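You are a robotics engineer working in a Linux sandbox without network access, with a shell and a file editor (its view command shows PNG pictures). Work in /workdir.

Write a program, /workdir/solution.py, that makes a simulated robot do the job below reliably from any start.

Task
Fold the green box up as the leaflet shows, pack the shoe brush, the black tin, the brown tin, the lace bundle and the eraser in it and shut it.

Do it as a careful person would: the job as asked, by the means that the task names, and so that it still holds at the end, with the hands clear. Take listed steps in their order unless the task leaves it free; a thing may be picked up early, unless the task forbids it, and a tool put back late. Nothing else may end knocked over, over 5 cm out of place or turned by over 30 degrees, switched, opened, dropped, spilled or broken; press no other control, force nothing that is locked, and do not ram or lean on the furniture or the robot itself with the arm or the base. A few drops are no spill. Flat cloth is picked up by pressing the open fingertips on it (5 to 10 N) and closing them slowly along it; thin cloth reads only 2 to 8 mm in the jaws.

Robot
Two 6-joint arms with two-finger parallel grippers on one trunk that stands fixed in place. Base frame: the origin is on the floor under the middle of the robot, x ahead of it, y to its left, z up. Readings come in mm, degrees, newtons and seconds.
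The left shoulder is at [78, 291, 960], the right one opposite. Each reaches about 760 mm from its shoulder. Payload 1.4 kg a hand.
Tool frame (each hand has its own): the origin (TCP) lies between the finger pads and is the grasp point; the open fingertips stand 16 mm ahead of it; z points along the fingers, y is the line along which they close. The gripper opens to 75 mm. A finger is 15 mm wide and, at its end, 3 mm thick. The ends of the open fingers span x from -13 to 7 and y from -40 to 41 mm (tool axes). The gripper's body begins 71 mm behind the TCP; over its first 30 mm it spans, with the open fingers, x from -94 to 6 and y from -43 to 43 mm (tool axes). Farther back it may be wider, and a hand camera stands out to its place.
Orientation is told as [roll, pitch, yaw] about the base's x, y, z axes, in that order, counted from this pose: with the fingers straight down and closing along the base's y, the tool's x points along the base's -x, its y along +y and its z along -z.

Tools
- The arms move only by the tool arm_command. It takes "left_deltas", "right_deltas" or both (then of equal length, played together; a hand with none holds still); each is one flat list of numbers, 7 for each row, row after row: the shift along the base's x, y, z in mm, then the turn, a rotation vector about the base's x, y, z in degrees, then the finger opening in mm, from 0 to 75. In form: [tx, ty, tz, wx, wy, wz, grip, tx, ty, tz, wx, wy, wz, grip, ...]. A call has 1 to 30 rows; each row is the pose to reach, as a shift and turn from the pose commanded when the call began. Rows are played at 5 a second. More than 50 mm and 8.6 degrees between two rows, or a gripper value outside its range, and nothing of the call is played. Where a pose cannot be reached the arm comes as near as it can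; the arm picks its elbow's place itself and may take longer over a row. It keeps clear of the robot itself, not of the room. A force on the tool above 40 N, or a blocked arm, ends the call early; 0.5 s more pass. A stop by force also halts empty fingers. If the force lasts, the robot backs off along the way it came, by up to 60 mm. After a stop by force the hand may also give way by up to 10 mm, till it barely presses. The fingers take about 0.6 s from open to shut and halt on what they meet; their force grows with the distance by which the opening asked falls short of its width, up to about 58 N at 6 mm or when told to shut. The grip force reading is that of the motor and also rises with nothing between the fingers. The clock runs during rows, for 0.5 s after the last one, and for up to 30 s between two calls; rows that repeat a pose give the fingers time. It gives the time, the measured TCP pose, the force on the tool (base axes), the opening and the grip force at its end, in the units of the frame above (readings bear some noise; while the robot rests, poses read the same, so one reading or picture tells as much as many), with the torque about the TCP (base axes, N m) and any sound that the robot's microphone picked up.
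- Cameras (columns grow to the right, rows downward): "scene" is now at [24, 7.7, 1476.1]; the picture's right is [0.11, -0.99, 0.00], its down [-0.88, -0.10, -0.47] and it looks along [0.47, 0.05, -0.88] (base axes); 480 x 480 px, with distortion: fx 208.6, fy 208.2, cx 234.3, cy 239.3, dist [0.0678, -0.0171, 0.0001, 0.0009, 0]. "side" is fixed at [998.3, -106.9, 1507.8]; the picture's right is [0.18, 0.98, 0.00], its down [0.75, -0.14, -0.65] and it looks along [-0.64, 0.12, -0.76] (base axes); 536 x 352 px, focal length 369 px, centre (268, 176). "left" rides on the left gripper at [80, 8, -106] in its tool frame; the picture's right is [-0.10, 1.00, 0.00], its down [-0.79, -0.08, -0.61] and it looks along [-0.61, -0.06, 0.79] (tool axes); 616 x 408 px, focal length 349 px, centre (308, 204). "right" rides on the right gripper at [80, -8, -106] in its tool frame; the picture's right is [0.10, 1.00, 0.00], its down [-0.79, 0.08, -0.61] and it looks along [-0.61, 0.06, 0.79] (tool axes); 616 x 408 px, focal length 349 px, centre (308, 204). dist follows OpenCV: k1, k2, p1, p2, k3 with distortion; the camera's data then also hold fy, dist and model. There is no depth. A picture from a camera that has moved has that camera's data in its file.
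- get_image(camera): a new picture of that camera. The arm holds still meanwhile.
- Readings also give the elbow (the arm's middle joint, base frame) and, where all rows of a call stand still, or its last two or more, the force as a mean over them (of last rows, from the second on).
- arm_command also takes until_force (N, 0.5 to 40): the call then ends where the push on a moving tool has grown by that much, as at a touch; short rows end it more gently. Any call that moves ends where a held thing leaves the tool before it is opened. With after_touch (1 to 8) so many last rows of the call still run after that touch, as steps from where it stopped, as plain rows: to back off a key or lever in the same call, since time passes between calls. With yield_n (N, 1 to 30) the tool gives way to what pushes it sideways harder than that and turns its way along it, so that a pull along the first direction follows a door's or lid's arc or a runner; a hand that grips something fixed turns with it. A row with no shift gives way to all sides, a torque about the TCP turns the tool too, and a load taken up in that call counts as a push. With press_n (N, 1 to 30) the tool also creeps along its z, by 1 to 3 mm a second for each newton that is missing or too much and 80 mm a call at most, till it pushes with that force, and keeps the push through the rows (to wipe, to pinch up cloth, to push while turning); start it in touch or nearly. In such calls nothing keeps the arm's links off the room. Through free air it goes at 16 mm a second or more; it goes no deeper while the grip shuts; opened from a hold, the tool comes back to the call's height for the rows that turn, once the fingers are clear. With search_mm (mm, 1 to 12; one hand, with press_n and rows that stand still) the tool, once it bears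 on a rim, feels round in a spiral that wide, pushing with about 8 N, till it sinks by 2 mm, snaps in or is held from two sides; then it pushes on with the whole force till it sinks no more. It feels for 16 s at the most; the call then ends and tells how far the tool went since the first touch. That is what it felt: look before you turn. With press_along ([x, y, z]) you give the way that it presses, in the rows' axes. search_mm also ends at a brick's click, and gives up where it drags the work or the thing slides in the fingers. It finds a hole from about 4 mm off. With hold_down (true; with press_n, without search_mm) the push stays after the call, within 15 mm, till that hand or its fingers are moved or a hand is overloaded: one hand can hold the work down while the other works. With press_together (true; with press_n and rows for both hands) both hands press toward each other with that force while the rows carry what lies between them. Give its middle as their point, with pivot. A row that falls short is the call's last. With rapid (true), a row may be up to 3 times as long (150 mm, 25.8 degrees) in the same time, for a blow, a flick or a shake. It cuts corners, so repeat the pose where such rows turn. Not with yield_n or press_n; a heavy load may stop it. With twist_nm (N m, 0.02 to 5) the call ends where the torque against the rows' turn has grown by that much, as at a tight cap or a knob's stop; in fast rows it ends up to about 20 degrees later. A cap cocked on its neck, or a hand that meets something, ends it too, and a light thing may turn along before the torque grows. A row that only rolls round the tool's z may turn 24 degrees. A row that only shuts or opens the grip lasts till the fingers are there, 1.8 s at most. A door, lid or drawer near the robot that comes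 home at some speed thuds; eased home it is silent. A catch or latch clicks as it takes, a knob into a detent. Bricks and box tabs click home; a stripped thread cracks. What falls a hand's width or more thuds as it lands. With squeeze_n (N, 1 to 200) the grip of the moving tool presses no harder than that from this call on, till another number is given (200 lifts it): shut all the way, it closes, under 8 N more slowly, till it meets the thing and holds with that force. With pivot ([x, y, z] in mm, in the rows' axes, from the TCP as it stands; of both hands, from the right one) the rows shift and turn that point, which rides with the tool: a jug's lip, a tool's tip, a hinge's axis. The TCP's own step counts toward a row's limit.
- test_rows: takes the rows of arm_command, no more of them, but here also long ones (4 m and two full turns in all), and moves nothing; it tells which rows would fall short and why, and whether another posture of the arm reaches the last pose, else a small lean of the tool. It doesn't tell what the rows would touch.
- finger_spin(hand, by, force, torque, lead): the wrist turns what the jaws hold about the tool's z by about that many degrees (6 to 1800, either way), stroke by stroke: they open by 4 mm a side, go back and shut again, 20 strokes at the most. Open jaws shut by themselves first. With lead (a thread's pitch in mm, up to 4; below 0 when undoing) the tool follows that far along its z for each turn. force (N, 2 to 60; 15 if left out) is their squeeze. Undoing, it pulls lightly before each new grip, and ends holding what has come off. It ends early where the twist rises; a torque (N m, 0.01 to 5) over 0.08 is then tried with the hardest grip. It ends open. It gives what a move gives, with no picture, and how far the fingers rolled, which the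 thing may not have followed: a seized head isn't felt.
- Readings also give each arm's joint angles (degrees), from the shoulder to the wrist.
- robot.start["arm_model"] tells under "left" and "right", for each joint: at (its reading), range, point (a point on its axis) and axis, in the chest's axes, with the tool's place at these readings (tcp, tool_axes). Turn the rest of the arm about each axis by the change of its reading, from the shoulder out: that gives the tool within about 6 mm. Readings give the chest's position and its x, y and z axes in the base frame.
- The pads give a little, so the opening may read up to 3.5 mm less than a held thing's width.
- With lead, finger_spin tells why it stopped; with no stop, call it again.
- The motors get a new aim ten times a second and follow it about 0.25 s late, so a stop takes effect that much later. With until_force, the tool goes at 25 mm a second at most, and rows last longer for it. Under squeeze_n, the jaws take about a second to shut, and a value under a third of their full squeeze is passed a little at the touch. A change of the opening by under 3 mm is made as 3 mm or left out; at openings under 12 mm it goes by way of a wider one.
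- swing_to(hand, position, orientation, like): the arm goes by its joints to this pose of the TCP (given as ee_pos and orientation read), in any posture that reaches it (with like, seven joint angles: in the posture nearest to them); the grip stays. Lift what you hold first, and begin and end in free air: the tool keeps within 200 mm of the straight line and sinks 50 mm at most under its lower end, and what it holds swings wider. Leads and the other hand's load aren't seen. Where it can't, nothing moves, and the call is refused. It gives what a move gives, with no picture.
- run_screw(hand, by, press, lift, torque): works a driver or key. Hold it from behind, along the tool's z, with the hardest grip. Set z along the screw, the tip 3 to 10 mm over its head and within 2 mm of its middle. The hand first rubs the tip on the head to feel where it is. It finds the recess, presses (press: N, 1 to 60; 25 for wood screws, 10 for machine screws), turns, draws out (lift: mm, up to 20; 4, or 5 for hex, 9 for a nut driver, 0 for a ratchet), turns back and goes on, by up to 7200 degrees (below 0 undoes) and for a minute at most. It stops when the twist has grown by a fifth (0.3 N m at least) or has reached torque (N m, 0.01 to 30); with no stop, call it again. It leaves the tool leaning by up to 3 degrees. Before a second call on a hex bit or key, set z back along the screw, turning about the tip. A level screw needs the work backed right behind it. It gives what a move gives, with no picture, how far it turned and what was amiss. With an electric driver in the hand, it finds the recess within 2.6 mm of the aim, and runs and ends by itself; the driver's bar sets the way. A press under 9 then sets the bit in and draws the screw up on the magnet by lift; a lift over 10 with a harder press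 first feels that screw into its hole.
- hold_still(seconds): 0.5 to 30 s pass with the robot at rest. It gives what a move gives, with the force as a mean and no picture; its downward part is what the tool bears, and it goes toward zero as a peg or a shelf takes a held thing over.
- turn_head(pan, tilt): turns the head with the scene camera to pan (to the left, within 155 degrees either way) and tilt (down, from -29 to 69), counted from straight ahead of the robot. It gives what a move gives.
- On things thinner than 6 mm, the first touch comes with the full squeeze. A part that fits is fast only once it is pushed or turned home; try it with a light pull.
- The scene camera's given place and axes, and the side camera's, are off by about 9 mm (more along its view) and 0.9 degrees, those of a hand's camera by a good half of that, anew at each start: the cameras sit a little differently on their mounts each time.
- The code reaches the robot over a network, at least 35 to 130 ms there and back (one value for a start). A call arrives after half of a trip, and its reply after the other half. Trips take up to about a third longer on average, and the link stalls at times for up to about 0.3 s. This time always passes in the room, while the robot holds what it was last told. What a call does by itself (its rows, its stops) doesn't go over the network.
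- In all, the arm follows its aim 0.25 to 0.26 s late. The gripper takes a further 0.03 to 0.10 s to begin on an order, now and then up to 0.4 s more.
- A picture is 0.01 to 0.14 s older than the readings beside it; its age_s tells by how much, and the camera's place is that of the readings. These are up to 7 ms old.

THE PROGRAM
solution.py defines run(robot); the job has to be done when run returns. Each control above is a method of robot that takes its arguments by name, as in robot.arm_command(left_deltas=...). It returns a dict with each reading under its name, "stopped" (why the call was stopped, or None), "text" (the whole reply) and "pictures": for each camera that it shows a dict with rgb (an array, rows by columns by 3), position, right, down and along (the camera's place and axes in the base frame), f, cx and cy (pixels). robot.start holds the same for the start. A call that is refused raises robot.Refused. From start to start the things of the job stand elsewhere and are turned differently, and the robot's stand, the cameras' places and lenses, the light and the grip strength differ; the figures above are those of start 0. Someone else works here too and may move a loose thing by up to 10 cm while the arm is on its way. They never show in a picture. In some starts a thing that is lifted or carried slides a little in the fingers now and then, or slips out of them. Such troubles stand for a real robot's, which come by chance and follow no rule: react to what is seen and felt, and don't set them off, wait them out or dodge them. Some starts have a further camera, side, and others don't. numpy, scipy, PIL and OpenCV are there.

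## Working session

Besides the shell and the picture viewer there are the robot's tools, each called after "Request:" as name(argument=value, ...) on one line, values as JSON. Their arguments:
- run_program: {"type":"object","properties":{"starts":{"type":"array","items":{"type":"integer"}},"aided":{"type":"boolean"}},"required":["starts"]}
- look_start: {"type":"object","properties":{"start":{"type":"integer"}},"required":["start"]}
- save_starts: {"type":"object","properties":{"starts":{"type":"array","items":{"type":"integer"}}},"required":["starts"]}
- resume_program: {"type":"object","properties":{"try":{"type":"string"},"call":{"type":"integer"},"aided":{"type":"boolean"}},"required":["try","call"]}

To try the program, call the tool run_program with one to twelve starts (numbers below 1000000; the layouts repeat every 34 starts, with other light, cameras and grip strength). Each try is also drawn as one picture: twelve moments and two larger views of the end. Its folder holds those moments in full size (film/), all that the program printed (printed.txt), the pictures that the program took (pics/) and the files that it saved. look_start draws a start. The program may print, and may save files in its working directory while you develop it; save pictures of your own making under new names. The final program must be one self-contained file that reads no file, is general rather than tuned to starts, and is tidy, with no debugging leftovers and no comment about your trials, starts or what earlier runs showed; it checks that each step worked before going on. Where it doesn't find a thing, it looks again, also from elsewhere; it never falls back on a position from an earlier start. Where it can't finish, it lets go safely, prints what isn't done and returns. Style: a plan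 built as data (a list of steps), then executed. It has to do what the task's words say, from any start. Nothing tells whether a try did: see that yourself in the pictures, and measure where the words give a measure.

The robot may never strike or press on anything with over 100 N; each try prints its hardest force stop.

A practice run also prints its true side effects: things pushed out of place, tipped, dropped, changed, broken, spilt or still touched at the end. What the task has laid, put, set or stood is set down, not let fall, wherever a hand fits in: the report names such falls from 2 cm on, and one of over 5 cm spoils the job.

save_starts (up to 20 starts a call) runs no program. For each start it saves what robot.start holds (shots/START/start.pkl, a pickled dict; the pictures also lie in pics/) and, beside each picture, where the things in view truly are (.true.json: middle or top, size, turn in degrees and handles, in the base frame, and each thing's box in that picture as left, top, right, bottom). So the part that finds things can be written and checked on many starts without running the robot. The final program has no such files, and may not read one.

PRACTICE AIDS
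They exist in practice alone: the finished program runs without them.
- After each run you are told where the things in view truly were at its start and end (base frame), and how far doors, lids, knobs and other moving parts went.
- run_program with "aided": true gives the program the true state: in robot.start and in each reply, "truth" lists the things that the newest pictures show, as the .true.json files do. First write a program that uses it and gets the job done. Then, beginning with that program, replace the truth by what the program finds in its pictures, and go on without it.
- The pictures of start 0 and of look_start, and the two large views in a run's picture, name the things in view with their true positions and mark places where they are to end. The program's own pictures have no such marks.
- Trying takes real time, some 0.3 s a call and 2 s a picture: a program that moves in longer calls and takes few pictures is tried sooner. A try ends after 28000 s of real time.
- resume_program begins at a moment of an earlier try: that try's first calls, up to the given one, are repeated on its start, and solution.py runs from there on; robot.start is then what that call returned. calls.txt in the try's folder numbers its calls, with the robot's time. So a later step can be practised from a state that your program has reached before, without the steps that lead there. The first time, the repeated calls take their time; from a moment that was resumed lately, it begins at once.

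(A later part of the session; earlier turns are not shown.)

```bash
cd /workdir; for n in 0 5 7 12 17 24 2 8 10 14 20 29; do echo "== $n: $(grep -E '^[0-9]+ ' runs/082_start$n/log.txt | sed -E 's/^([0-9]+) .* t=([0-9]+) .*/\1:\2/' | tr '\n' ' ') $(grep -E '^[0-9]+ ' runs/082_start$n/log.txt | tail -1 | grep -o 'cpu=[0-9]*')"; grep -E '^[a-z]' runs/082_start$n/log.txt | cut -c1-110 | uniq -c; done; tail -12 runs/082_start29/log.txt
```

```text
== 0: 0:196 1:229 2:282 3:322 4:376 5:630 6:707 7:755 8:836 9:938 10:1018 11:1126 12:1204 13:1327 14:1450 15:1532 16:1635 17:1676 18:1711 19:1745 20:1785  cpu=187
      1 raise the lid: a move was cut short: left hand out of reach, approached as far as the arm can: row 2 (row 2: t
      1 pack the shoe brush: the hands find no room to pack the shoe brush
== 5: 0:198 1:265 2:315 3:377 4:428 5:510 6:600 7:639 8:765 9:867 10:945 11:1146 12:1196  cpu=217
      1 fold the right wing in: the box has been moved
      7 fold the right wing in: the hands find no room to work
      1 stopped at 12: could not fold the right wing in
== 7: 0:194 1:229 2:283 3:347 4:399 5:698 6:806 7:855 8:929 9:989 10:1218 11:1276 12:1332 13:1482 14:1610 15:1697 16:1744 17:1782 18:1820 19:1861 20:1937  cpu=208
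      1 shut the lid: a move was cut short: stopped in row 4 (left hand): the force on the tool passed its limit at 41
      1 fold the left wing in: the hands find no room to work
      1 fold the left wing in: the hands find no clear way
      1 dir/src/g_folding.py", line 276, in begin
== 12: 0:188 1:226 2:275 3:316 4:409 5:667 6:719 7:802 8:880 9:934 10:1020 11:1104 12:1196 13:1322 14:1473 15:1552 16:1605 17:1656 18:1700 19:1772 20:1810  cpu=199
      1 raise the left side: a move was cut short: stopped in row 4 (left hand): the force on the tool passed its limi
== 17: 0:178 1:213 2:263 3:332 4:388 5:642 6:693 7:741 8:816 9:915 10:1001 11:1049 12:1100 13:1217 14:1272 15:1352 16:1407 17:1442 18:1474 19:1566 20:1603  cpu=170
      1 pack the lace bundle: the fingers did not get hold of the lace bundle
== 24: 0:228 1:260 2:316 3:353 4:447 5:582 6:672 7:752 8:877 9:982 10:1048 11:1100 12:1152 13:1270 14:1412 15:1464 16:1516 17:1559 18:1600 19:1648 20:1711  cpu=224
      1 shut the lid: a move was cut short: stopped in row 4 (left hand): the force on the tool passed its limit at 42
      1 shut the lid: a move was cut short: stopped in row 8 (left hand): the force on the tool passed its limit at 45
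      1 shut the lid: a move was cut short: stopped in row 8 (left hand): the force on the tool passed its limit at 43
      1 fold the tuck in: the hands find no room to work
      1 ile "/workdir/src/f_watching.py", line 123, in lookout
== 2: 0:195 1:233 2:286 3:322 4:373 5:506 6:568 7:648 8:728 9:791 10:875 11:938 12:990 13:1111 14:1252 15:1304 16:1352 17:1406 18:1445 19:1484 20:1518  cpu=131
== 8: 0:201 1:237 2:297 3:363 4:458 5:604 6:654 7:754 8:924 9:1399 10:1481 11:1568 12:1625 13:1754 14:1922 15:2007 16:2053 17:2096 18:2141 19:2189  cpu=306
      1 raise the front wall: the finger slipped off the card's edge
      2 roll the front wall over its ears and lock it: a move was cut short: stopped in row 1 (left hand): the force o
      1 roll the front wall over its ears and lock it: the flap does not get past the ears
      1 fold the left wing in: a move was cut short: stopped in row 4 (right hand): the arm was blocked (hand on somet
      1 pack the eraser: the hands find no room to pack the eraser
== 10: 0:177 1:212 2:258 3:301 4:394 5:523 6:578 7:669 8:781 9:843 10:928 11:987 12:1037 13:1162 14:1292 15:1366 16:1414 17:1451 18:1482 19:1519 20:1555  cpu=186
== 14: 0:174 1:247 2:294 3:367 4:422 5:479 6:574 7:622 8:700 9:794 10:891 11:944 12:1043 13:1167 14:1218 15:1293  cpu=150
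      1 raise the lid: a move was cut short: stopped in row 6 (right hand): the arm was blocked; the commanded pose is
      3 pack the shoe brush: the fingers did not get hold of the shoe brush
      1 pack the shoe brush: the shoe brush does not lie still
      4 pack the shoe brush: the fingers did not get hold of the shoe brush
      1 stopped at 15: could not pack the shoe brush
== 20: 0:180 1:216 2:264 3:302 4:393 5:483 6:534 7:583 8:722 9:826 10:943 11:995 12:1046 13:1166 14:1282 15:1332 16:1419 17:1458 18:1496 19:1528 20:1606  cpu=204
      1 pack the shoe brush: the fingers did not get hold of the shoe brush
      1 shut the lid: the box has been moved
      2 fold the right wing in: the hands find no room to work
      1 fold the right wing in: the hands cannot slide the box there
== 29: 0:180 1:215 2:334 3:395 4:467 5:655 6:700 7:790 8:945 9:1045 10:1161 11:1250 12:1303  cpu=184
      1 raise the right side: a move was cut short: right hand out of reach, approached as far as the arm can: row 6 (
      1 better, place = self.survey(moves, spots, press)
better, place = self.survey(moves, spots, press)
                    ~~~~~~~~~~~^^^^^^^^^^^^^^^^^^^^^
  File "/workdir/src/g_folding.py", line 244, in survey
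    bounds = np.max([move.trust * self.rate(hand, move, places)[0] for move in moves], 0)
    return _wrapreduction(a, np.maximum, 'max', axis, None, out,
                          keepdims=keepdims, initial=initial, where=where)
    return ufunc.reduce(obj, axis, dtype, out, **passkwargs)
           ~~~~~~~~~~~~^^^^^^^^^^^^^^^^^^^^^^^^^^^^^^^^^^^^^
ValueError: zero-size array to reduction operation maximum which has no identity
```

```bash
cd /workdir; for n in 12 2 10 17 0 7 24 20; do echo "== $n"; sed -n '/^20 /,$p' runs/082_start$n/log.txt | grep -v "spot\|miss\|^  File\|^    [a-z~^]" | cut -c1-150 | head -$([ $n = 0 -o $n = 17 ] && echo 22 || echo 13); done
```

```text
== 12
20 shut the lid #832 t=1810 real=3105 cpu=199 rows=5309
  #837 see 0.95 p282 ~0.8 ~0.7 [ 382.   65. -152.] e [-2.  1.  1.] tuck=74+2 rw=94+0 
  shift [ 16.  -5. -92.]
  go l26 [carrying, left, 0, 0, -1] None
  go l24 [shutting, 0, 1, -15, -10] (array([-101.5,  -60. ]), 486)
  #878 see 0.94 p295 ~1.8 ~1.8 [395.  66. 117.] e [-5.  2.  1.] lid=94-4 tuck=85-10 
== 2
20 shut the lid #722 t=1518 real=2710 cpu=131 rows=4424
  #727 see 0.92 p231 ~2.6 ~1.0 [334.  46.   5.] e [-4.  2. -0.] tuck=69-1 lw=94+3 rw=93-0 
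  shift [ 42. -15. -35.]
  go l30 [carrying, right, 40, 0, -1] None
  go l20 [shutting, 0, -1, 15, -10] (array([ 90., -89.]), 487)
   ! 763 ['stopped (left hand): the force on the tool passed its limit at 40 N (the readings are from after the stop); th']
  #771 see 0.83 p244 ~0.8 ~1.0 [362.  37. -30.] e [-2. -1. -1.] back=90-40 lid=42-4 
  #776 see 0.71 p247 ~1.4 ~1.7 [362.  37. -30.] e [-2. -0. -1.] lid=42+12 tuck=85-15 
  go l18 [shutting, 0, -1, 15, -30] (array([ 90., -89.]), 487)
  #781 see 0.80 p250 [362.  37. -30.] e [-2.  0. -1.] lid=42+12 tuck=85-13 rw=91+8 
  #799 see 0.95 p253 ~1.4 ~1.4 [360.  38. -30.] e [-1. -2. -0.] lid=94-1 tuck=86-12 lw=89+11 
== 10
20 shut the lid #749 t=1555 real=2726 cpu=186 rows=4660
  #755 see 0.91 p245 ~1.1 ~0.7 [384. 146.   6.] e [1. 6. 1.] tuck=65+1 lw=94-0 
  go l20 [shutting, 50, -1, 15, -10] (array([-90., -89.]), 341)
  #781 see 0.91 p252 ~1.4 ~1.4 [381. 149.   5.] e [ 6.  5. -0.] back=88+1 lid=94+0 tuck=86-14 lw=94+8 
== 17
20 shut the lid #779 t=1603 real=2903 cpu=170 rows=4807
  #785 see 0.90 p261 ~2.1 ~1.4 [447.  71.  67.] e [-4. -5.  0.] tuck=72-7 lfe=90-8 lw=94-1 rw=94+2 
  shift [-34.  49.  55.]
  go l30 [carrying, left, 40, 15, 1] None
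  #795 see 0.85 p266 [447.  71.  67.] e [-4. -3.  1.] lfe=90-8 rfe=90-9 
  #805 see 0.90 p269 [417. 112. 122.] e [-5. -7.  0.] lfe=90-8 rfe=90-9 
  go l22 [shutting, 0, 1, -15, -30] (array([-101.5,  -60. ]), 486)
  #811 see 0.81 p272 [417. 112. 122.] e [-8. -4. -0.] lfe=90-8 rfe=90-9 
  #829 see 0.89 p275 ~1.2 ~1.1 [417. 113. 122.] e [-6. -5.  0.] back=88+1 lid=94-6 tuck=85-19 lfe=90-8 rfe=90-9 
  go l27 [shutting, 50, 1, 0, -30] (array([-101.5,  -30. ]), 487)
  #834 see 0.79 p278 [417. 113. 122.] e [-4. -8. -0.] tuck=85-19 lfe=90-8 rfe=90-9 
  #850 see 0.79 p281 ~1.0 ~4.4 [417. 113. 122.] e [-5. -6.  0.] back=88+14 lid=94-20 tuck=85-17 lfe=90-8 rfe=90-9 
  #856 see 0.61 p284 ~0.8 ~0.8 [417. 113. 122.] e [-6. -6.  0.] back=88+15 lid=94-17 rfe=90-9 
  go l28 [shutting, 50, 1, 0, -10] (array([-101.5,  -30. ]), 344)
  #862 see 0.68 p287 [417. 113. 122.] e [-4. -8.  0.] lid=94-17 tuck=85-19 lfe=90-8 rfe=90-9 
  #875 see 0.83 p290 ~0.9 ~0.8 [417. 112. 122.] e [-5. -6.  0.] lid=94-7 tuck=85-14 lfe=90-8 rfe=90-9 
  go l25 [shutting, 0, 1, 0, -30] (array([-101.5,  -30. ]), 487)
  #881 see 0.86 p293 [417. 112. 122.] e [-4. -6. -0.] lid=94-8 tuck=85-14 lfe=90-8 rfe=90-9 
  #896 see 0.66 p296 ~1.1 ~1.4 [417. 113. 122.] e [-5. -6.  0.] back=88+15 lid=94-17 tuck=85-16 lfe=90-8 rfe=90-9 
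  go l27 [shutting, 50, 1, -15, -30] (array([-101.5,  -30. ]), 187)
  #902 see 0.74 p299 [417. 113. 122.] e [-3. -7.  1.] lid=94-17 tuck=85-16 lfe=90-8 rfe=90-9 
  #916 see 0.95 p302 ~1.1 ~1.2 [417. 112. 122.] e [-4. -6.  0.] back=88-2 lid=94-0 tuck=85-16 lfe=90-8 rfe=90-9 
== 0
20 shut the lid #877 t=1785 real=3083 cpu=187 rows=5180
  #883 see 0.88 p283 ~2.1 ~1.1 [441.  88.  77.] e [-7.  3. -0.] tuck=74+5 lfe=90-8 lw=94-0 rw=94-0 
  shift [-11. -57. -16.]
  go l30 [carrying, left, 40, 15, 1] None
  #891 see 0.86 p287 [441.  88.  77.] e [-6.  3.  0.] lfe=90-8 rfe=90-9 
  #902 see 0.80 p290 [431.  36.  62.] e [-7. -0.  0.] lfe=90-8 rfe=90-10 
  go r21 [shutting, -50, -1, 15, -10] (array([101.5, -60. ]), 558)
  #909 see 0.84 p293 [431.  36.  62.] e [-7.  5.  0.] lfe=90-8 rfe=90-10 
  #929 see 0.87 p296 ~0.8 ~0.9 [431.  35.  62.] e [-7.  3.  0.] back=49+1 lid=54-2 rfe=90-10 
  #934 see 0.90 p299 ~0.5 ~0.5 [431.  35.  62.] e [-8.  4.  0.] back=49+2 lid=54-2 
  #939 see 0.91 p302 ~2.6 ~2.4 [431.  35.  62.] e [-8.  4.  0.] tuck=21-0 lw=93-0 rw=93-2 
  shift [  9.  23. -96.]
  go r22 [carrying, front, 0, 15, 1] None
  #949 see 0.80 p307 [431.  35.  62.] e [-11.   1.  -1.] rfe=90-10 
  #960 see 0.86 p310 [414.  99.  -3.] e [-8.  4.  1.] rfe=90-10 
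  go r30 [carrying, left, 40, -30, -1] None
  #964 see 0.66 p313 [414.  99.  -3.] e [-7.  3.  2.] rfe=90-10 
  #974 see 0.89 p316 [443.  65. -32.] e [-8.  3. -0.] rfe=90-9 
  go r21 [pinching, tuck, (40, 345), -70, -1, 116, {back: 24}] (array([-101.5,   20. ]), 566)
  #995 see 0.88 p322 ~1.2 [449.  67. -32.] e [-4.  5.  0.] tuck=66-4 rfe=90-9 
  go r19 [pinching, tuck, (-40, 345), -110, -1, 116, {back: 24}] (array([-101.5,   20. ]), 566)
  #1018 see 0.89 p328 ~1.4 [450.  68. -32.] e [-7.  2.  0.] tuck=68-3 rfe=90-8 
== 7
20 shut the lid #920 t=1937 real=3354 cpu=208 rows=5697
  #925 see 0.92 p306 ~1.4 ~0.7 [328.  96. -20.] e [ 4. -3. -1.] tuck=67+1 lw=94+1 rw=93-1 
  go l13 [shutting, -50, -1, 0, -10] (array([ 90., -89.]), 487)
   ! 944 ['stopped in row 4 (left hand): the force on the tool passed its limit at 41 N (the readings are from after the ']
shut the lid: a move was cut short: stopped in row 4 (left hand): the force on the tool passed its limit at 41 N (the readings are from after the stop
  #952 see 0.85 p313 ~1.1 ~1.3 [328. 126. -23.] e [ 5. -0. -0.] lid=50+10 tuck=73-15 
  #957 see 0.42 p316 ~1.2 ~1.5 [328. 126. -23.] e [17. 19. 90.] back=51+29 lid=50+17 tuck=73-53 lw=92+11 
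  #962 see 0.37 p319 ~15.0 ~4.8 [328. 126. -23.] e [17. 17. 89.] back=51+28 lid=50+17 tuck=73-64 lw=92-51 rw=92+2 
  #967 see 0.38 p322 ~15.0 ~6.3 [328. 126. -23.] e [18. 17. 89.] back=51+28 lid=50+17 tuck=73-59 lw=92-53 rw=92+2 
  #972 see 0.37 p325 ~15.0 ~4.0 [328. 126. -23.] e [27. 12. 88.] back=51+12 lid=50+41 tuck=73-54 lw=92-40 
fold the left wing in: the hands find no room to work
  #999 see 0.28 p339 ~6.2 [332. 203.  73.] e [-18.  47.  34.] back=37+28 lid=60+33 left=91-24 lw=92-51 
  #1004 see 0.40 p342 ~15.0 [332. 203.  73.] e [-86.  27.   1.] back=46+31 tuck=74-43 left=91-24 lw=92-42 
== 24
20 shut the lid #832 t=1711 real=3073 cpu=224 rows=4976
  #837 see 0.87 p270 ~1.0 ~1.2 [422. 226.  40.] e [ 3. -0.  0.] tuck=66-0 lfe=90-9 lw=94-1 rfe=90-10 rw=91+1 
  shift [-29.  12.  -4.]
  go l30 [carrying, left, -40, 0, 1] None
  #869 see 0.79 p284 [422. 226.  40.] e [ 4. -1. -0.] lfe=90-8 rfe=90-9 
  #880 see 0.93 p287 [390. 237.  36.] e [ 2.  0. -1.] lfe=90-8 
  go l20 [shutting, 50, -1, 15, -30] (array([-101.5,  -60. ]), 491)
  #885 see 0.82 p290 [390. 237.  36.] e [ 2.  3. -0.] lfe=90-8 rfe=90-10 
   ! 896 ['stopped in row 4 (left hand): the force on the tool passed its limit at 42 N (the readings are from after the ']
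shut the lid: a move was cut short: stopped in row 4 (left hand): the force on the tool passed its limit at 42 N (the readings are from after the stop
  #905 see 0.84 p293 ~1.3 ~1.4 [366. 266.  32.] e [6. 1. 1.] back=51+3 lid=50-3 lfe=90-8 rfe=90-9 
  #910 see 0.77 p296 ~1.3 ~1.5 [366. 266.  32.] e [5. 2. 1.] back=51-8 lid=50+10 tuck=75-14 lfe=90-8 
  go l18 [shutting, 50, -1, 15, -10] (array([-90., -89.]), 486)
== 20
20 shut the lid #773 t=1606 real=2850 cpu=204 rows=4634
  #779 see 0.83 p254 ~0.7 ~0.8 [334.  43. -26.] e [ 2. -1.  0.] tuck=65+1 lw=94+0 rw=95-0 
  go l12 [shutting, -50, -1, 0, -10] (array([ 90., -89.]), 342)
  #811 see 0.72 p263 ~2.3 ~2.5 [331.  66. -32.] e [ 1. -3. -0.] back=51-3 lid=52+1 
  #817 see 0.76 p266 ~0.7 ~0.8 [331.  66. -32.] e [-1. -1. -0.] lid=52-2 
  go l12 [shutting, -50, -1, 0, -30] (array([101.5, -60. ]), 500)
  #823 see 0.71 p269 [331.  66. -32.] e [ 1. -0.  0.] rw=93+15 
  #840 see 0.23 p272 ~2.6 ~2.8 [246. -91. -30.] e [78. 75. 39.] back=11+38 lid=50+14 lw=94-78 rbe=81+8 rw=95-48 
  #845 see 0.29 p275 ~3.0 ~2.7 [246. -91. -30.] e [80. 96. 80.] lid=50+40 lw=94-75 rbe=81+8 rw=95-16 
  #850 see 0.32 p278 ~2.9 ~10.4 [246. -91. -30.] e [33. 42. 82.] front=90-10 top=89-66 inner=90-68 lid=50+34 right=90-40 
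  go r25 [shutting, 0, -1, 0, -30] (array([101.5, -60. ]), 558)
  #855 see 0.22 p281 [245. -94. -32.] e [10. 21. 83.] top=89-65 back=19+44 lid=67+23 tuck=82-12 right=89-38 rbe=81-22 
shut the lid: the box has been moved
```

```bash
cd /workdir; d(){ echo "== $1"; awk -v a=$2 -v b=$3 '{n=substr($1,2)+0} n>=a&&n<=b' runs/082_start$1/detail.txt | sed 's/  */ /g; s/\[ /[/g' | sed -E 's/ dev \[[^]]*\]//g'| cut -c1-125; }; d 12 860 873; d 10 763 776; d 24 886 897; d 7 934 945; d 2 755 765; d 20 792 806; d 0 910 924; d 17 813 824
```

```text
== 12
#861 r lag [-0.6 -0.4 1.9] F [0. 0. 0.] g0.0/39 |
#862 r lag [-0.3 -1.4 3. ] F [0. 0. -12.] g0.0/40 |
#864 l lag [0.9 7.3 1.1] F [-0. -1.1 -1.7] g75.1/0 | r lag [-3.8 -3.8 2.9] F [-0. 0.8 -12. ] g0.0/39 |
#865 r lag [-1.3 -0.7 -1.4] F [0. 0. 0.] g0.0/39 |
#866 r lag [1.7 -0.4 0.7] F [0. 0. 0.] g0.0/39 |
#868 l lag [0.4 3.3 3.2] F [-0. -0.6 -2. ] g49.0/2 |
#869 l lag [0.4 4.1 6.5] F [0. 0. -7.] g46.1/0 |
#870 l lag [-5.1 -4.7 2. ] F [0. 0. -5.] g45.8/0 |
#871 l lag [-4.5 -4.8 2.6] F [0. 0. -14.] g45.8/0 |
#873 l lag [0.9 0.3 -1.6] F [0. 0. 0.] g45.8/0 |
== 10
#763 r lag [0.8 1.4 2.6] F [0. 0. 0.] g0.0/36 |
#764 r lag [1.4 0.7 -1.7] F [0. 0. -12.] g0.0/35 |
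#766 l lag [-0.6 6.1 1.9] F [-0. -1.1 -1.7] g74.9/0 | r lag [2.4 -0.4 -1.5] F [0. 0.8 -12. ] g0.0/35 |
#767 r lag [-1.6 0.3 -2.5] F [0. 0. 0.] g0.0/36 |
#768 r lag [2.6 0.2 0.7] F [0. 0. 0.] g0.0/36 |
#769 l lag [2.4 -29. -39. ] F [0. -0.6 -2. ] g51.7/23 |
#771 l lag [3.1 -3.3 16.6] F [0. 0. -7.] g44.8/7 |
#772 l lag [4.5 -4.8 2.9] F [0. 0. -5.] g46.1/0 |
#773 l lag [4.8 -4. 2.4] F [0. 0. -14.] g45.7/0 |
#775 l lag [-1.4 0.9 1.8] F [0. 0. 0.] g46.1/0 |
#776 l lag [0.7 3.4 3.6] F [0. 0. 0.] g75.1/0 |
== 24
#886 r lag [2.6 3.5 2.5] F [0. 0. 0.] g0.0/42 |
#887 r lag [3. 1.7 0.1] F [0. 0. -12.] g0.0/42 |
#889 l lag [-0.6 4.4 4.4] F [0. -1.1 -1.7] g74.7/0 | r lag [2.2 -0.5 -0.1] F [0. 0.8 -12. ] g0.0/42 |
#890 r lag [-0.6 1.5 -0.2] F [0. 0. 0.] g0.0/42 |
#891 r lag [0.5 2.5 1.2] F [0. 0. 0.] g0.0/42 |
#892 l lag [5.5 -38.2 -41.4] F [-0. -0.6 -2. ] g51.0/20 |
#894 l lag [5.6 -16.1 8.6] F [0. 0. -7.] g47.4/12 |
#895 l lag [5.9 -47.7 -34.9] F [0. 0. -5.] g52.7/55 |
#896 l lag [0. 0. 0.] F [0. 0. 0.] g47.1/7 |
#897 l lag [1.3 3.6 6.8] F [0. 0. 0.] g65.6/1 |
== 7
#934 r lag [0.3 1.9 2.9] F [0. 0. 0.] g0.0/35 |
#935 r lag [-0.3 1.8 1.3] F [0. 0. -12.] g0.0/35 |
#937 l lag [0.5 4. 2.7] F [0. -1.1 -1.7] g75.0/0 | r lag [1.5 0.9 1.1] F [-0. 0.8 -12. ] g0.0/36 |
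#938 r lag [-0.3 -0.8 -0.2] F [0. 0. 0.] g0.0/35 |
#939 r lag [-1.3 -1.5 -1.1] F [0. 0. 0.] g0.0/35 |
#940 l lag [9.4 -32.9 -34.9] F [-0. -0.6 -2. ] g52.2/29 |
#942 l lag [8. -9.8 7.7] F [0. 0. -7.] g46.0/10 |
#943 l lag [8.5 -34. -32.3] F [0. 0. -5.] g52.7/53 |
#944 l lag [0. 0. 0.] F [0. 0. 0.] g46.2/4 |
#945 l lag [-1.3 5.9 8.5] F [0. 0. 0.] g64.4/0 |
== 2
#756 l lag [-1.5 -0.4 2.3] F [-0. -1.1 -1.7] g74.6/0 | r lag [2.4 1. 3.2] F [-0. 0.8 -12. ] g0.0/39 |
#757 r lag [0.6 -1.2 -2.5] F [0. 0. 0.] g0.0/39 |
#758 r lag [-2.3 -1.2 -0.9] F [0. 0. 0.] g0.0/38 |
#759 l lag [-1.5 -33.1 -33. ] F [0. -0.6 -2. ] g51.4/20 |
#760 l lag [-1.3 -35.7 -43.1] F [0. 0. -7.] g49.0/27 |
#761 l lag [-0.1 -61.2 -51.1] F [0. 0. -5.] g49.6/31 |
#762 l lag [-0.1 -61.6 -49. ] F [0. 0. -14.] g49.8/32 |
#765 l lag [-15.4 -56.9 -18.5] F [0. 0. 0.] g48.5/26 |
== 20
#793 r lag [2.9 -0.3 -0. ] F [0. 0. 0.] g0.0/43 |
#794 r lag [2.8 0.5 0.1] F [0. 0. -12.] g0.0/43 |
#796 l lag [-1.1 6. 3. ] F [0. -1.1 -1.7] g74.4/0 | r lag [3. 0.2 0.2] F [-0. 0.8 -12. ] g0.0/44 |
#797 r lag [1.2 -3.8 -3.9] F [0. 0. 0.] g0.0/43 |
#798 r lag [1.1 -0.9 -2.8] F [0. 0. 0.] g0.0/43 |
#799 l lag [4.9 -31.6 -36.8] F [-0. -0.6 -2. ] g51.6/25 |
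#800 l lag [5.8 -38.6 -35.6] F [0. 0. -7.] g47.7/24 |
#802 l lag [5.6 -34.3 -32.7] F [0. 0. -5.] g52.5/56 |
#803 l lag [7.3 -34.9 -29.2] F [0. 0. -14.] g52.5/56 |
#805 l lag [2.2 -25.6 -0. ] F [0. 0. 0.] g50.4/23 |
#806 l lag [0.5 5.9 5.6] F [0. 0. 0.] g75.0/0 |
== 0
#910 l lag [-2.7 -1.2 0.4] F [0. 0. 0.] g0.0/32 |
#911 l lag [-1.4 -1.8 -0.8] F [0. 0. -12.] g0.0/31 |
#913 r lag [-0.9 6. 2.3] F [0. -1.1 -1.7] g75.0/0 | l lag [2.3 -4.5 -0.5] F [-0. 0.8 -12. ] g0.0/32 |
#914 l lag [-0.7 -2.2 -0.2] F [0. 0. 0.] g0.0/32 |
#915 l lag [-0.9 -1.1 1.9] F [0. 0. 0.] g0.0/32 |
#916 l lag [0.5 -3.2 -2.2] F [0. 0. 0.] g0.0/32 |
#917 r lag [-3. 6.7 -1.3] F [0. -0.6 -2. ] g48.4/1 |
#918 r lag [-2.6 5. -11.4] F [0. 0. -7.] g46.1/4 |
#920 r lag [-0.1 1.5 -9. ] F [0. 0. -5.] g45.4/0 |
#921 r lag [-0.3 0.9 -4.6] F [0. 0. -14.] g45.1/0 |
#923 r lag [0.2 1.2 -1. ] F [0. 0. 0.] g45.4/0 |
#924 l lag [-1.4 -0.6 -0.9] F [0. 0. 0.] g75.0/0 |
== 17
#813 r lag [-3.4 -3.4 5.7] F [0. 0. -12.] g0.0/37 |
#815 l lag [0.4 8.5 2.1] F [-0. -1.1 -1.7] g75.0/1 | r lag [-3.3 -3.2 5.6] F [0. 0.8 -12. ] g0.0/38 |
#816 r lag [-1.6 -3.5 10.2] F [0. 0. 0.] g0.0/38 |
#817 r lag [0.2 -0.1 -5. ] F [0. 0. 0.] g0.0/38 |
#819 l lag [1. 4.4 3.3] F [-0. -0.6 -2. ] g48.1/1 |
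#820 l lag [0.3 3.7 9.2] F [0. 0. -7.] g45.0/0 |
#821 l lag [-3. -3.4 3.3] F [0. 0. -5.] g45.0/0 |
#822 l lag [-3.1 -3.1 2.6] F [0. 0. -14.] g44.8/0 |
#824 l lag [0.3 -0.1 -1.7] F [0. 0. 0.] g45.1/0 |
```

```bash
cd /workdir; cat tools/rep.py tools/mont.py; cat src/c_box.py | sed -n 1,45p
```

```text
"""offline replay of recorded pictures"""
from shell import *
from mont import mont
from PIL import Image
import json
class Rep:
    def __init__(s,run,base=None,state=None):
        s.dir=glob.glob(f'/workdir/runs/{run}')[0];s.r=pickle.load(open(s.dir+'/rec.pkl','rb'));s.start=(pickle.load(open(f'/workdir/runs/{base}/rec.pkl','rb')) if base else s.r)['start'];s.log=s.r['log'];s.B=Job(s)
        st=sorted(glob.glob(s.dir+'/state_*.pkl'))
        if st:
            d=pickle.load(open(st[0],'rb'))
            for k in ('table','room','board','woods','furniture','head_place'): setattr(s.B,k,d[k])
        s.files=[f for f in sorted(glob.glob(s.dir+'/pics/*.png'),key=lambda f:int(os.path.basename(f).split('_')[0])) if not os.path.basename(f).startswith('000')][-len(s.log):]
    def index(s,n): return [int(os.path.basename(f).split('_')[0]) for f in s.files].index(n)
    def get_image(s,camera):
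        f=s.files[s.i];d=json.load(open(f[:-3]+'json'));d['rgb']=np.array(Image.open(f).convert('RGB'));s.i+=1;return dict(pictures={camera:d})
    def goto(s,i):
        s.i=i;B=s.B;e=s.log[i];B.hands=B.left,B.right=copy.deepcopy(e['hands']);B.head=e['head'];B.box=e['box'] and Box(*e['box'][0],e['box'][1]);B.goods=dict(e['goods']);return B
    def pic(s,i): return s.goto(i).picture(s.log[i]['camera'])
    def box(s,i): return truebox(s.log[i]['T'])
def draw(P,box,reach=4,wire=False):
    im=np.uint8(255*(P.rgb/255)**.8*(.6+.4*P.clear[...,None])).copy();_,_,px,nn=P.visible(box);off=P.edges(box,reach)[0]
    if wire:
        for n,p in PANELS.items():
            c=box.on(n,np.concatenate([np.linspace(a,b,12) for a,b in zip(p[3],np.roll(p[3],-1,0))]));c=c[(c-P.eye)@P.axes[:,2]>30]
            for q in P.pixels(c): cv2.circle(im,tuple(np.int32(np.clip(q,-999,1999))),1,(255,255,255),-1)
    for p,o in zip(px,off): cv2.circle(im,tuple(np.int32(p*8+.5)),9,(255,0,0) if abs(o)<2 else (255,255,0) if abs(o)<99 else (0,200,255),-1,shift=3)
    return Image.fromarray(im)
import sys
from PIL import Image, ImageDraw
def mont(files,out,cols,scale=1.0,labels=None):
    ims=[Image.open(f).convert('RGB') if isinstance(f,str) else f for f in files]
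    ims=[i.resize((int(i.width*scale),int(i.height*scale)),Image.LANCZOS) for i in ims]
    w=max(i.width for i in ims);h=max(i.height for i in ims)
    rows=(len(ims)+cols-1)//cols
    M=Image.new('RGB',(w*cols,h*rows))
    for k,i in enumerate(ims):
        M.paste(i,((k%cols)*w,(k//cols)*h))
        l=labels[k] if labels else (files[k][-40:] if isinstance(files[k],str) else str(k))
        ImageDraw.Draw(M).text(((k%cols)*w+3,(k//cols)*h+3),l,fill=(255,255,0))
    M.save(out)
if __name__=='__main__':
    mont(sys.argv[4:],sys.argv[1],int(sys.argv[2]),float(sys.argv[3]))
# ---------------------------------------------------------------- the box

CARD = 3.0


def rectangle(u, v0, v1):
    return [(-u, v0), (u, v0), (u, v1), (-u, v1)]


def blank():
    """Each panel of the flat blank: its parent, the way out from its crease, the crease's distance, its outline.

    u runs from the base's middle to the right side, v to the lid. Folding the base tips the box onto its back.
    """
    tabs = [(-95.5, -203.3), (-73, -203.3), (-72, -206.3), (-41, -206.3), (-40, -203.3)]
    panels = {
        "base": (None, -Y, -91.5, rectangle(101.5, -91.5, 91.5)),
        "front": ("base", -Y, 91.5, rectangle(101.5, -144.5, -91.5)),
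        "top": ("front", -Y, 144.5, [(-98.3, -151.5), (98.3, -151.5), (101.5, -144.5), (-101.5, -144.5)]),
        "inner": ("top", -Y, 151.5, tabs + [(-u, v) for u, v in tabs[::-1]] + [(98.3, -151.5), (-98.3, -151.5)]),
        "back": ("base", Y, 91.5, rectangle(101.5, 91.5, 144.5)),
        "lid": ("back", Y, 144.5, rectangle(97, 144.5, 317.5)),
        "tuck": ("lid", Y, 317.5, [(-92, 317.5), (92, 317.5), (80, 362), (-80, 362)]),
    }
    ear = np.array([(104.5, 88), (152.3, 88), (152.3, 129), (143, 148), (104.5, 148)])
    wing = np.array([(97, 150), (106, 152.5), (113, 157), (124, 169), (132, 181.5), (141.7, 200), (141.7, 293.5),
                     (97, 310.5)])
    for side, s in (("left", -1), ("right", 1)):
        panels[side] = ("base", s * X, 101.5, np.array([(101.5, -88), (154.4, -88), (154.4, 88), (101.5, 88)]) * [s, 1])
        panels[side + " front ear"] = (side, -Y, 88, ear * [s, -1])
        panels[side + " back ear"] = (side, Y, 88, ear * [s, 1])
        panels[side + " wing"] = ("lid", s * X, 97, wing * [s, 1])
    return {name: (*p[:3], np.c_[p[3], np.zeros(len(p[3]))]) for name, p in panels.items()}


PANELS = blank()
AXES = {name: cross(panel[1], Z) for name, panel in PANELS.items()}
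EDGES = {name: np.concatenate([np.linspace(a, b, int(norm(b - a) / 40) + 1, endpoint=False)
                               for a, b in zip(p[3], np.roll(p[3], -1, 0))]) for name, p in PANELS.items()}


def family(name):
    """A panel and all that hangs on it."""
    names = [name]
    for other, panel in PANELS.items():
```

```bash
cd /workdir; sed -n '/^class Picture/,/^def calibrate/p' src/e_sight.py | sed -n '28,400p'
```

```text
        return self.centre + self.f * local[..., :2] / np.maximum(local[..., 2:], 10)

    def rays(self, pixels):
        return unit(np.concatenate([(pixels - self.centre) / self.f, np.ones_like(pixels[..., :1])], -1)) @ self.axes.T

    def at(self, layer, pixels):
        return map_coordinates(layer, [pixels[..., 1], pixels[..., 0]], order=1)

    def shows(self, points, blocks):
        """The share of these points that neither the robot nor the blocks hide."""
        return ((self.at(self.clear, self.pixels(points)) > .5) & ~pierces(self.eye, points, blocks)).mean()

    def focus(self):
        """A point ahead of the camera, about where a hand's fingers are."""
        return self.eye + 130 * self.axes[:, 2]

    def nudge(self, twist):
        turn, focus = rot(twist[3:]), self.focus()
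        self.eye, self.axes, self.slip = focus + twist[:3] + turn @ (self.eye - focus), turn @ self.axes, self.slip + twist

    def agreement(self, box):
        """How many more cells are green than not where this box would be seen."""
        shape = np.zeros_like(self.votes)
        for name, points in EDGES.items():
            cv2.fillPoly(shape, [np.int32(8 * ((self.pixels(box.on(name, points)) + .5) / GRAIN - .5))], 1, shift=3)
        return np.vdot(shape, self.votes)

    def visible(self, box):
        """The marks at which green should end: their panels, places, pixels and the way out of the green."""
        R, t = (np.array(part) for part in zip(*(box.frames[name] for name in PANELS)))
        eyes = apply(R.swapaxes(1, 2), self.eye - t)
        faces, axes = np.sign(eyes[:, 2]) * CARD / 2, R[MARK_PANELS]
        points, out = t[MARK_PANELS] + apply(axes, MARKS + faces[MARK_PANELS, None] * Z), apply(axes, MARK_OUT)
        pixels, far = self.pixels(points), norm(points - self.eye)
        normals = unit(self.pixels(points + apply(axes, MARK_ALONG)) - pixels)[:, ::-1] * [1, -1]
        widths = dot(self.pixels(points + out) - pixels, normals)
        normals *= np.sign(widths)[:, None]
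        rays = self.rays(pixels + normals * np.array([-3, 2, 5])[:, None, None])[:, None] @ R
        depths = (faces - eyes[:, 2])[:, None] / (rays[..., 2] + 1e-9)
        hits = eyes[:, None, :2] + depths[..., None] * rays[..., :2]
        met = (hits @ BORDERS[..., :2].swapaxes(1, 2) + BORDERS[:, None, :, 2]).max(-1) < 1.5
        depths = np.where(met & (depths > 0) & (np.arange(len(R))[:, None] != MARK_PANELS), depths, np.inf).min(1)
        cut = MARK_CUT & (dot(out, self.eye - points) * CARD * self.f / far ** 2 > 1.3)
        good = (depths[:2].min(0) > far + 1) & (cut | np.isinf(depths[1:].min(0))) & (abs(widths) > .2 * self.f / far)
        good &= (self.at(self.clear, pixels) > .9) & ((points - self.eye) @ self.axes[:, 2] > 40)
        return MARK_PANELS[good], points[good], pixels[good], normals[good]

    def edges(self, box, reach):
        """How far out from its marks the green really ends, how a change of the box or the camera moves them, and how
        green it is again beyond each."""
        panels, points, pixels, normals = self.visible(box)
        steps, rows = np.arange(-reach - 3, reach + 3.1, .5), np.arange(len(points))
        lines = pixels[:, None] + steps[:, None] * normals[:, None]
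        green, clear = self.at(self.green, lines), self.at(self.clear, lines) > .5
        sums = np.cumsum(green, 1)
        inside, outside = (sums[:, 5:-7] - sums[:, :-12]) / 5, (sums[:, 11:-1] - sums[:, 6:-6]) / 5
        drops = (inside - outside) * clear[:, :-12] * clear[:, 12:] * (inside > .55)
        best = (drops * np.exp(-.4 * (steps[6:-6] / reach) ** 2)).argmax(1)
        slopes = np.maximum(-np.diff(green, axis=1), 0)[rows[:, None], best[:, None] + np.arange(2, 10)]
        offsets = steps[best + 6] + slopes @ np.linspace(-1.75, 1.75, 8) / (slopes.sum(1) + 1e-6)
        depth = (points - self.eye) @ self.axes[:, 2]
        pull = np.c_[self.f * normals, -dot(normals, pixels - self.centre)] @ self.axes.T / depth[:, None]
        origins, axes = (np.array(part) for part in zip((box.origin, Z), *map(box.crease, PANELS)))
        turns = np.radians(dot(pull[:, None], cross(axes, points[:, None] - origins)))
        turns[:, 1:] *= CARRIES[panels]
        moves = np.c_[pull[:, :2], turns, -pull, -np.radians(cross(points - self.focus(), pull))]
        return np.where(drops[rows, best] > .25, offsets, np.inf), moves, green[:, -1]


def place_roughly(box, pictures, loose=(), step=32):
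    """The box moved, and its loose folds turned, till it covers the green in the pictures best."""
    def rating(change):
        now = box.changed(change)
        return areas @ [picture.agreement(now) for picture in pictures] - 4 * abs(change[3:]).sum() - 4 * norm(change[:3])

    areas = np.array([(GRAIN * norm(box.origin - picture.eye) / picture.f) ** 2 for picture in pictures])
    moves = np.eye(3 + len(PANELS))
    best = 0 * moves[0]
    slides = [np.r_[box.R[:2, :2] @ m[:2], m[2], best[3:]] for m in
              np.array([(1, 0, 0), (0, 1, 0), (0, 0, .4), (.7, 0, .3), (-.7, 0, .3)]) for m in (m, -m)]
    while step >= 2:
        if step in (32, 8):
            for i in (3 + list(PANELS).index(name) for name in loose):
                angles = np.r_[0, np.arange(0, 105, 6) - box.folds[list(PANELS)[i - 3]]]
                best = max((best + (a - best[i]) * moves[i] for a in angles), key=rating)
        for _ in range(8):
            better = max([best] + [best + step * slide for slide in slides], key=rating)
            if better is best:
                break
            best = better
        step //= 2
    return box.changed(best)


def fit(box, pictures, freedom, reaches=(12, 12, 8, 8, 5, 5, 3, 3)):
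    """The box, and each camera, moved within their freedom onto the edges.

    Also gives the share of marks that found an edge, and the doubt that is left about each fold.
    """
    count = len(freedom)
    priors, change = np.concatenate([freedom] + [picture.doubt for picture in pictures]) ** -2., np.zeros(count)
    for reach in reaches:
        matrix = np.diag(priors)
        vector, found = -priors * np.concatenate([change] + [picture.slip for picture in pictures]), []
        for i, picture in enumerate(pictures):
            offsets, moves, _ = picture.edges(box.changed(change), reach)
            weighted = moves.T * .4 / (1 + (offsets / max(reach / 3, 1)) ** 2) / max(reach / 4, 1) ** 2
            columns = np.r_[:count, count + 6 * i:count + 6 * i + 6]
            matrix[np.ix_(columns, columns)] += weighted @ moves
            vector[columns] += weighted @ np.nan_to_num(offsets, posinf=0)
            picture.certainty = (weighted @ moves)[count:, count:]
            found.append(abs(offsets) < 2)
        step = np.linalg.solve(matrix, vector)
        change += step[:count]
        for picture, twist in zip(pictures, step[count:].reshape(-1, 6)):
            picture.nudge(twist)
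    found = np.concatenate(found)
    return box.changed(change), found.sum() / (len(found) + 10), dict(zip(PANELS, np.diag(np.linalg.inv(matrix))[3:] ** .5))


def scan(box, pictures, names, expected):
    """The box with these folds at the angles, out of all, that suit the pictures best; and how clear each choice is.

    A fold is also tried with the next one turning back as far, which leaves the panels beyond it pointing as they did.
    """
    def rating(now):
        total = -sum(min(abs(now.folds[name] - expected.folds[name]) / 4, 5) for name in names)
        for picture in pictures:
            offsets, _, beyond = picture.edges(now, 3)
            total += ((1.1 + .7 * beyond) * np.exp(-(offsets / 2.5) ** 2) - .8).sum() + picture.agreement(now) / 6
        return total

    def turned(name, turn):
        creases = ("top", "inner") if name == "inner" else (name,)   # these two lie so close that they bend as one
        return dict.fromkeys(creases, (sum(box.folds[crease] for crease in creases) + turn) / len(creases))

    leads = {}
    for name in names:
        choices = [(turn, folds) for turn in range(-200, 201, 4) for folds in [turned(name, turn)]
                   if not turn or (-66 if "ear" in name else -6) < folds[name] < 104]
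        for other in [other for other in names if other in family(name)[1:] and PANELS[other][1] @ PANELS[name][1] > 0][:1]:
            choices += [(turn, {**folds, **turned(other, -turn)}) for turn, folds in choices if -6 < turned(other, -turn)[other] < 104]
        turns, ratings = np.array([(turn, rating(box.folded(folds))) for turn, folds in choices]).T
        best = ratings.argmax()
        box, leads[name] = box.folded(choices[best][1]), ratings[best] - ratings[abs(turns - turns[best]) > 12].max()
    return box, leads


def freedom(shift, turn, fold=.01, loose=()):
    return np.array([shift, shift, turn, .01] + [15 if name in loose else fold for name in list(PANELS)[1:]])


def locate(picture, box):
    """Move a camera whose place is only roughly known till the box's edges fit; gives the share of them that do."""
    seen = place_roughly(box, [picture], step=16)
    turn = box.R @ seen.R.T
    picture.eye, picture.axes = box.origin + turn @ (picture.eye - seen.origin), turn @ picture.axes
    picture.doubt, doubt = np.repeat([20, 4], 3), picture.doubt
    share = fit(box, [picture], freedom(.01, .01), np.ceil(np.geomspace(picture.f / 14, 3, 14)))[1]
    picture.doubt, picture.slip = doubt, np.zeros(6)
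    return share


FINGER_EDGE = np.array([(6.5, 43.5, -2), (6.5, 40.1, 14.8), (6.5, 39.3, 16), (6.5, 37.7, 16), (-5.5, 37.5, 16), (-24, 37.5, -2.5)])
FINGER_ENDS = np.array([(6.5, -38.5, 16), (6.5, 38.5, 16)])


def fingertips(hand, pictures):
    """The pixels at which a hand's camera shows the ends of the open fingers."""
    camera, ends = copy.copy(pictures[0]), []
    camera.eye, camera.axes = hand.mount
    roots = [cv2.GaussianBlur(np.sqrt(picture.rgb.astype(np.float32)).sum(2), (0, 0), .8) for picture in pictures]
    slopes = [(cv2.Sobel(root, -1, 1, 0), cv2.Sobel(root, -1, 0, 1)) for root in roots]
    for side, end in zip((-1, 1), FINGER_ENDS):
        corners = camera.pixels(FINGER_EDGE * [1, side, 1])
        points, normals = (np.array(part) for part in zip(*(
            (a + (b - a) * t, side * unit(b - a)[::-1] * [-1, 1]) for a, b in zip(corners, corners[1:])
            for count in [int(min(norm(b - a), 14))] for t in (np.arange(count) + .5) / count)))
        best = np.zeros(2)
        for span in (np.arange(-32, 33), np.linspace(-1.2, 1.2, 17)):
            shifts = best + np.array(list(itertools.product(span, span)))
            pixels = shifts[:, None] + points
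            contrast = sum(np.clip(camera.at(across, pixels) * normals[:, 0] + camera.at(down, pixels) * normals[:, 1], -30, 45)
                           for across, down in slopes)
            best = shifts[contrast.sum(1).argmax()]
        ends.append(camera.pixels(end) + best)
    return np.array(ends)


def calibrate(views, touches, box):
```

```bash
cd /workdir; sed -n '/^20 /,$p' runs/082_start0/log.txt | grep -v "spot\|miss" | cut -c1-150 | tail -n +23; sed -n '/^12 /,$p' runs/082_start5/log.txt | cut -c1-150 | head -14;  sed -n '/^12 /,$p' runs/082_start29/log.txt | cut -c1-150 | head -12
```

```text
  go l23 [shutting, -50, -1, 15, -30] (array([ 90., -89.]), 474)
  #1023 see 0.90 p331 [450.  68. -32.] e [-8.  4.  0.] rfe=90-8 
   ! 1036 ['heard: thud, thud, thud, thud']
  #1040 see 0.00 p334 ~15.0 ~15.0 [ 313. -206.   15.] e [328. -12. -53.] back=8+92 lid=70+10 tuck=84-10 lw=94-11 rfe=90-8 TILT 168
  #1044 see 0.00 p337 ~15.0 ~15.0 [ 313. -206.   15.] e [ 599. -554.  -73.] TILT 168
  #1047 see 0.00 p340 ~15.0 ~15.0 [ 313. -206.   15.] e [ 509. -622.  -78.] TILT 168
12 fold the right wing in #540 t=1196 real=2193 cpu=217 rows=3203
  shift [ -14.   39. -104.]
  go l30 [carrying, right, 40, 0, 1] None
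  #558 see 0.48 p174 [285.  38. -57.] e [11. 10.  1.] TILT 6
  go l14 [carrying, left, -40, 0, -1] None
  #562 see 0.54 p177 [284.  39. -58.] e [ 3. -2.  2.] TILT 4
fold the right wing in: the box has been moved
  #568 see 0.84 p180 ~1.1 [283.  39. -58.] e [-0.  1.  1.] rw=0+5 
  shift [-40.  49. -62.]
  go l9 [carrying, left, 0, 15, -1] None
  #583 see 0.92 p186 [ 270.   58. -105.] e [ 2. -4. -1.] 
fold the right wing in: the hands find no room to work
  #589 see 0.92 p189 ~0.8 [ 270.   58. -105.] e [ 1. -4. -0.] rw=0-0 
  shift [-33.  39. -20.]
12 fold the right wing in #589 t=1303 real=2255 cpu=184 rows=3788
  shift [74. 51. 79.]
  go l26 [carrying, right, 0, 0, -1] None
  go l20 [pinching, right wing, (136.0, 289), -90.0, -1.0, 100, {tuck: 0}] (array([-45., -35.]), 176)
  #627 see 0.84 p204 ~2.8 [374. 187.  69.] e [ 1.  0. -1.] rw=58-10 
  go l18 [pinching, right wing, (136.0, 289), -98.0, -1.0, 162, {back: 65, tuck: -25}] (array([-45.,  10.]), 200)
  #632 see 0.79 p207 [374. 187.  69.] e [-3.  1. -1.] rw=58-10 
  #647 see 0.80 p210 ~2.0 [373. 189.  67.] e [-1. -1.  0.] tuck=-8+14 rw=94-7 
better, place = self.survey(moves, spots, press)
                    ~~~~~~~~~~~^^^^^^^^^^^^^^^^^^^^^
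  File "/workdir/src/g_folding.py", line 244, in survey
    bounds = np.max([move.trust * self.rate(hand, move, places)[0] for move in moves], 0)
```

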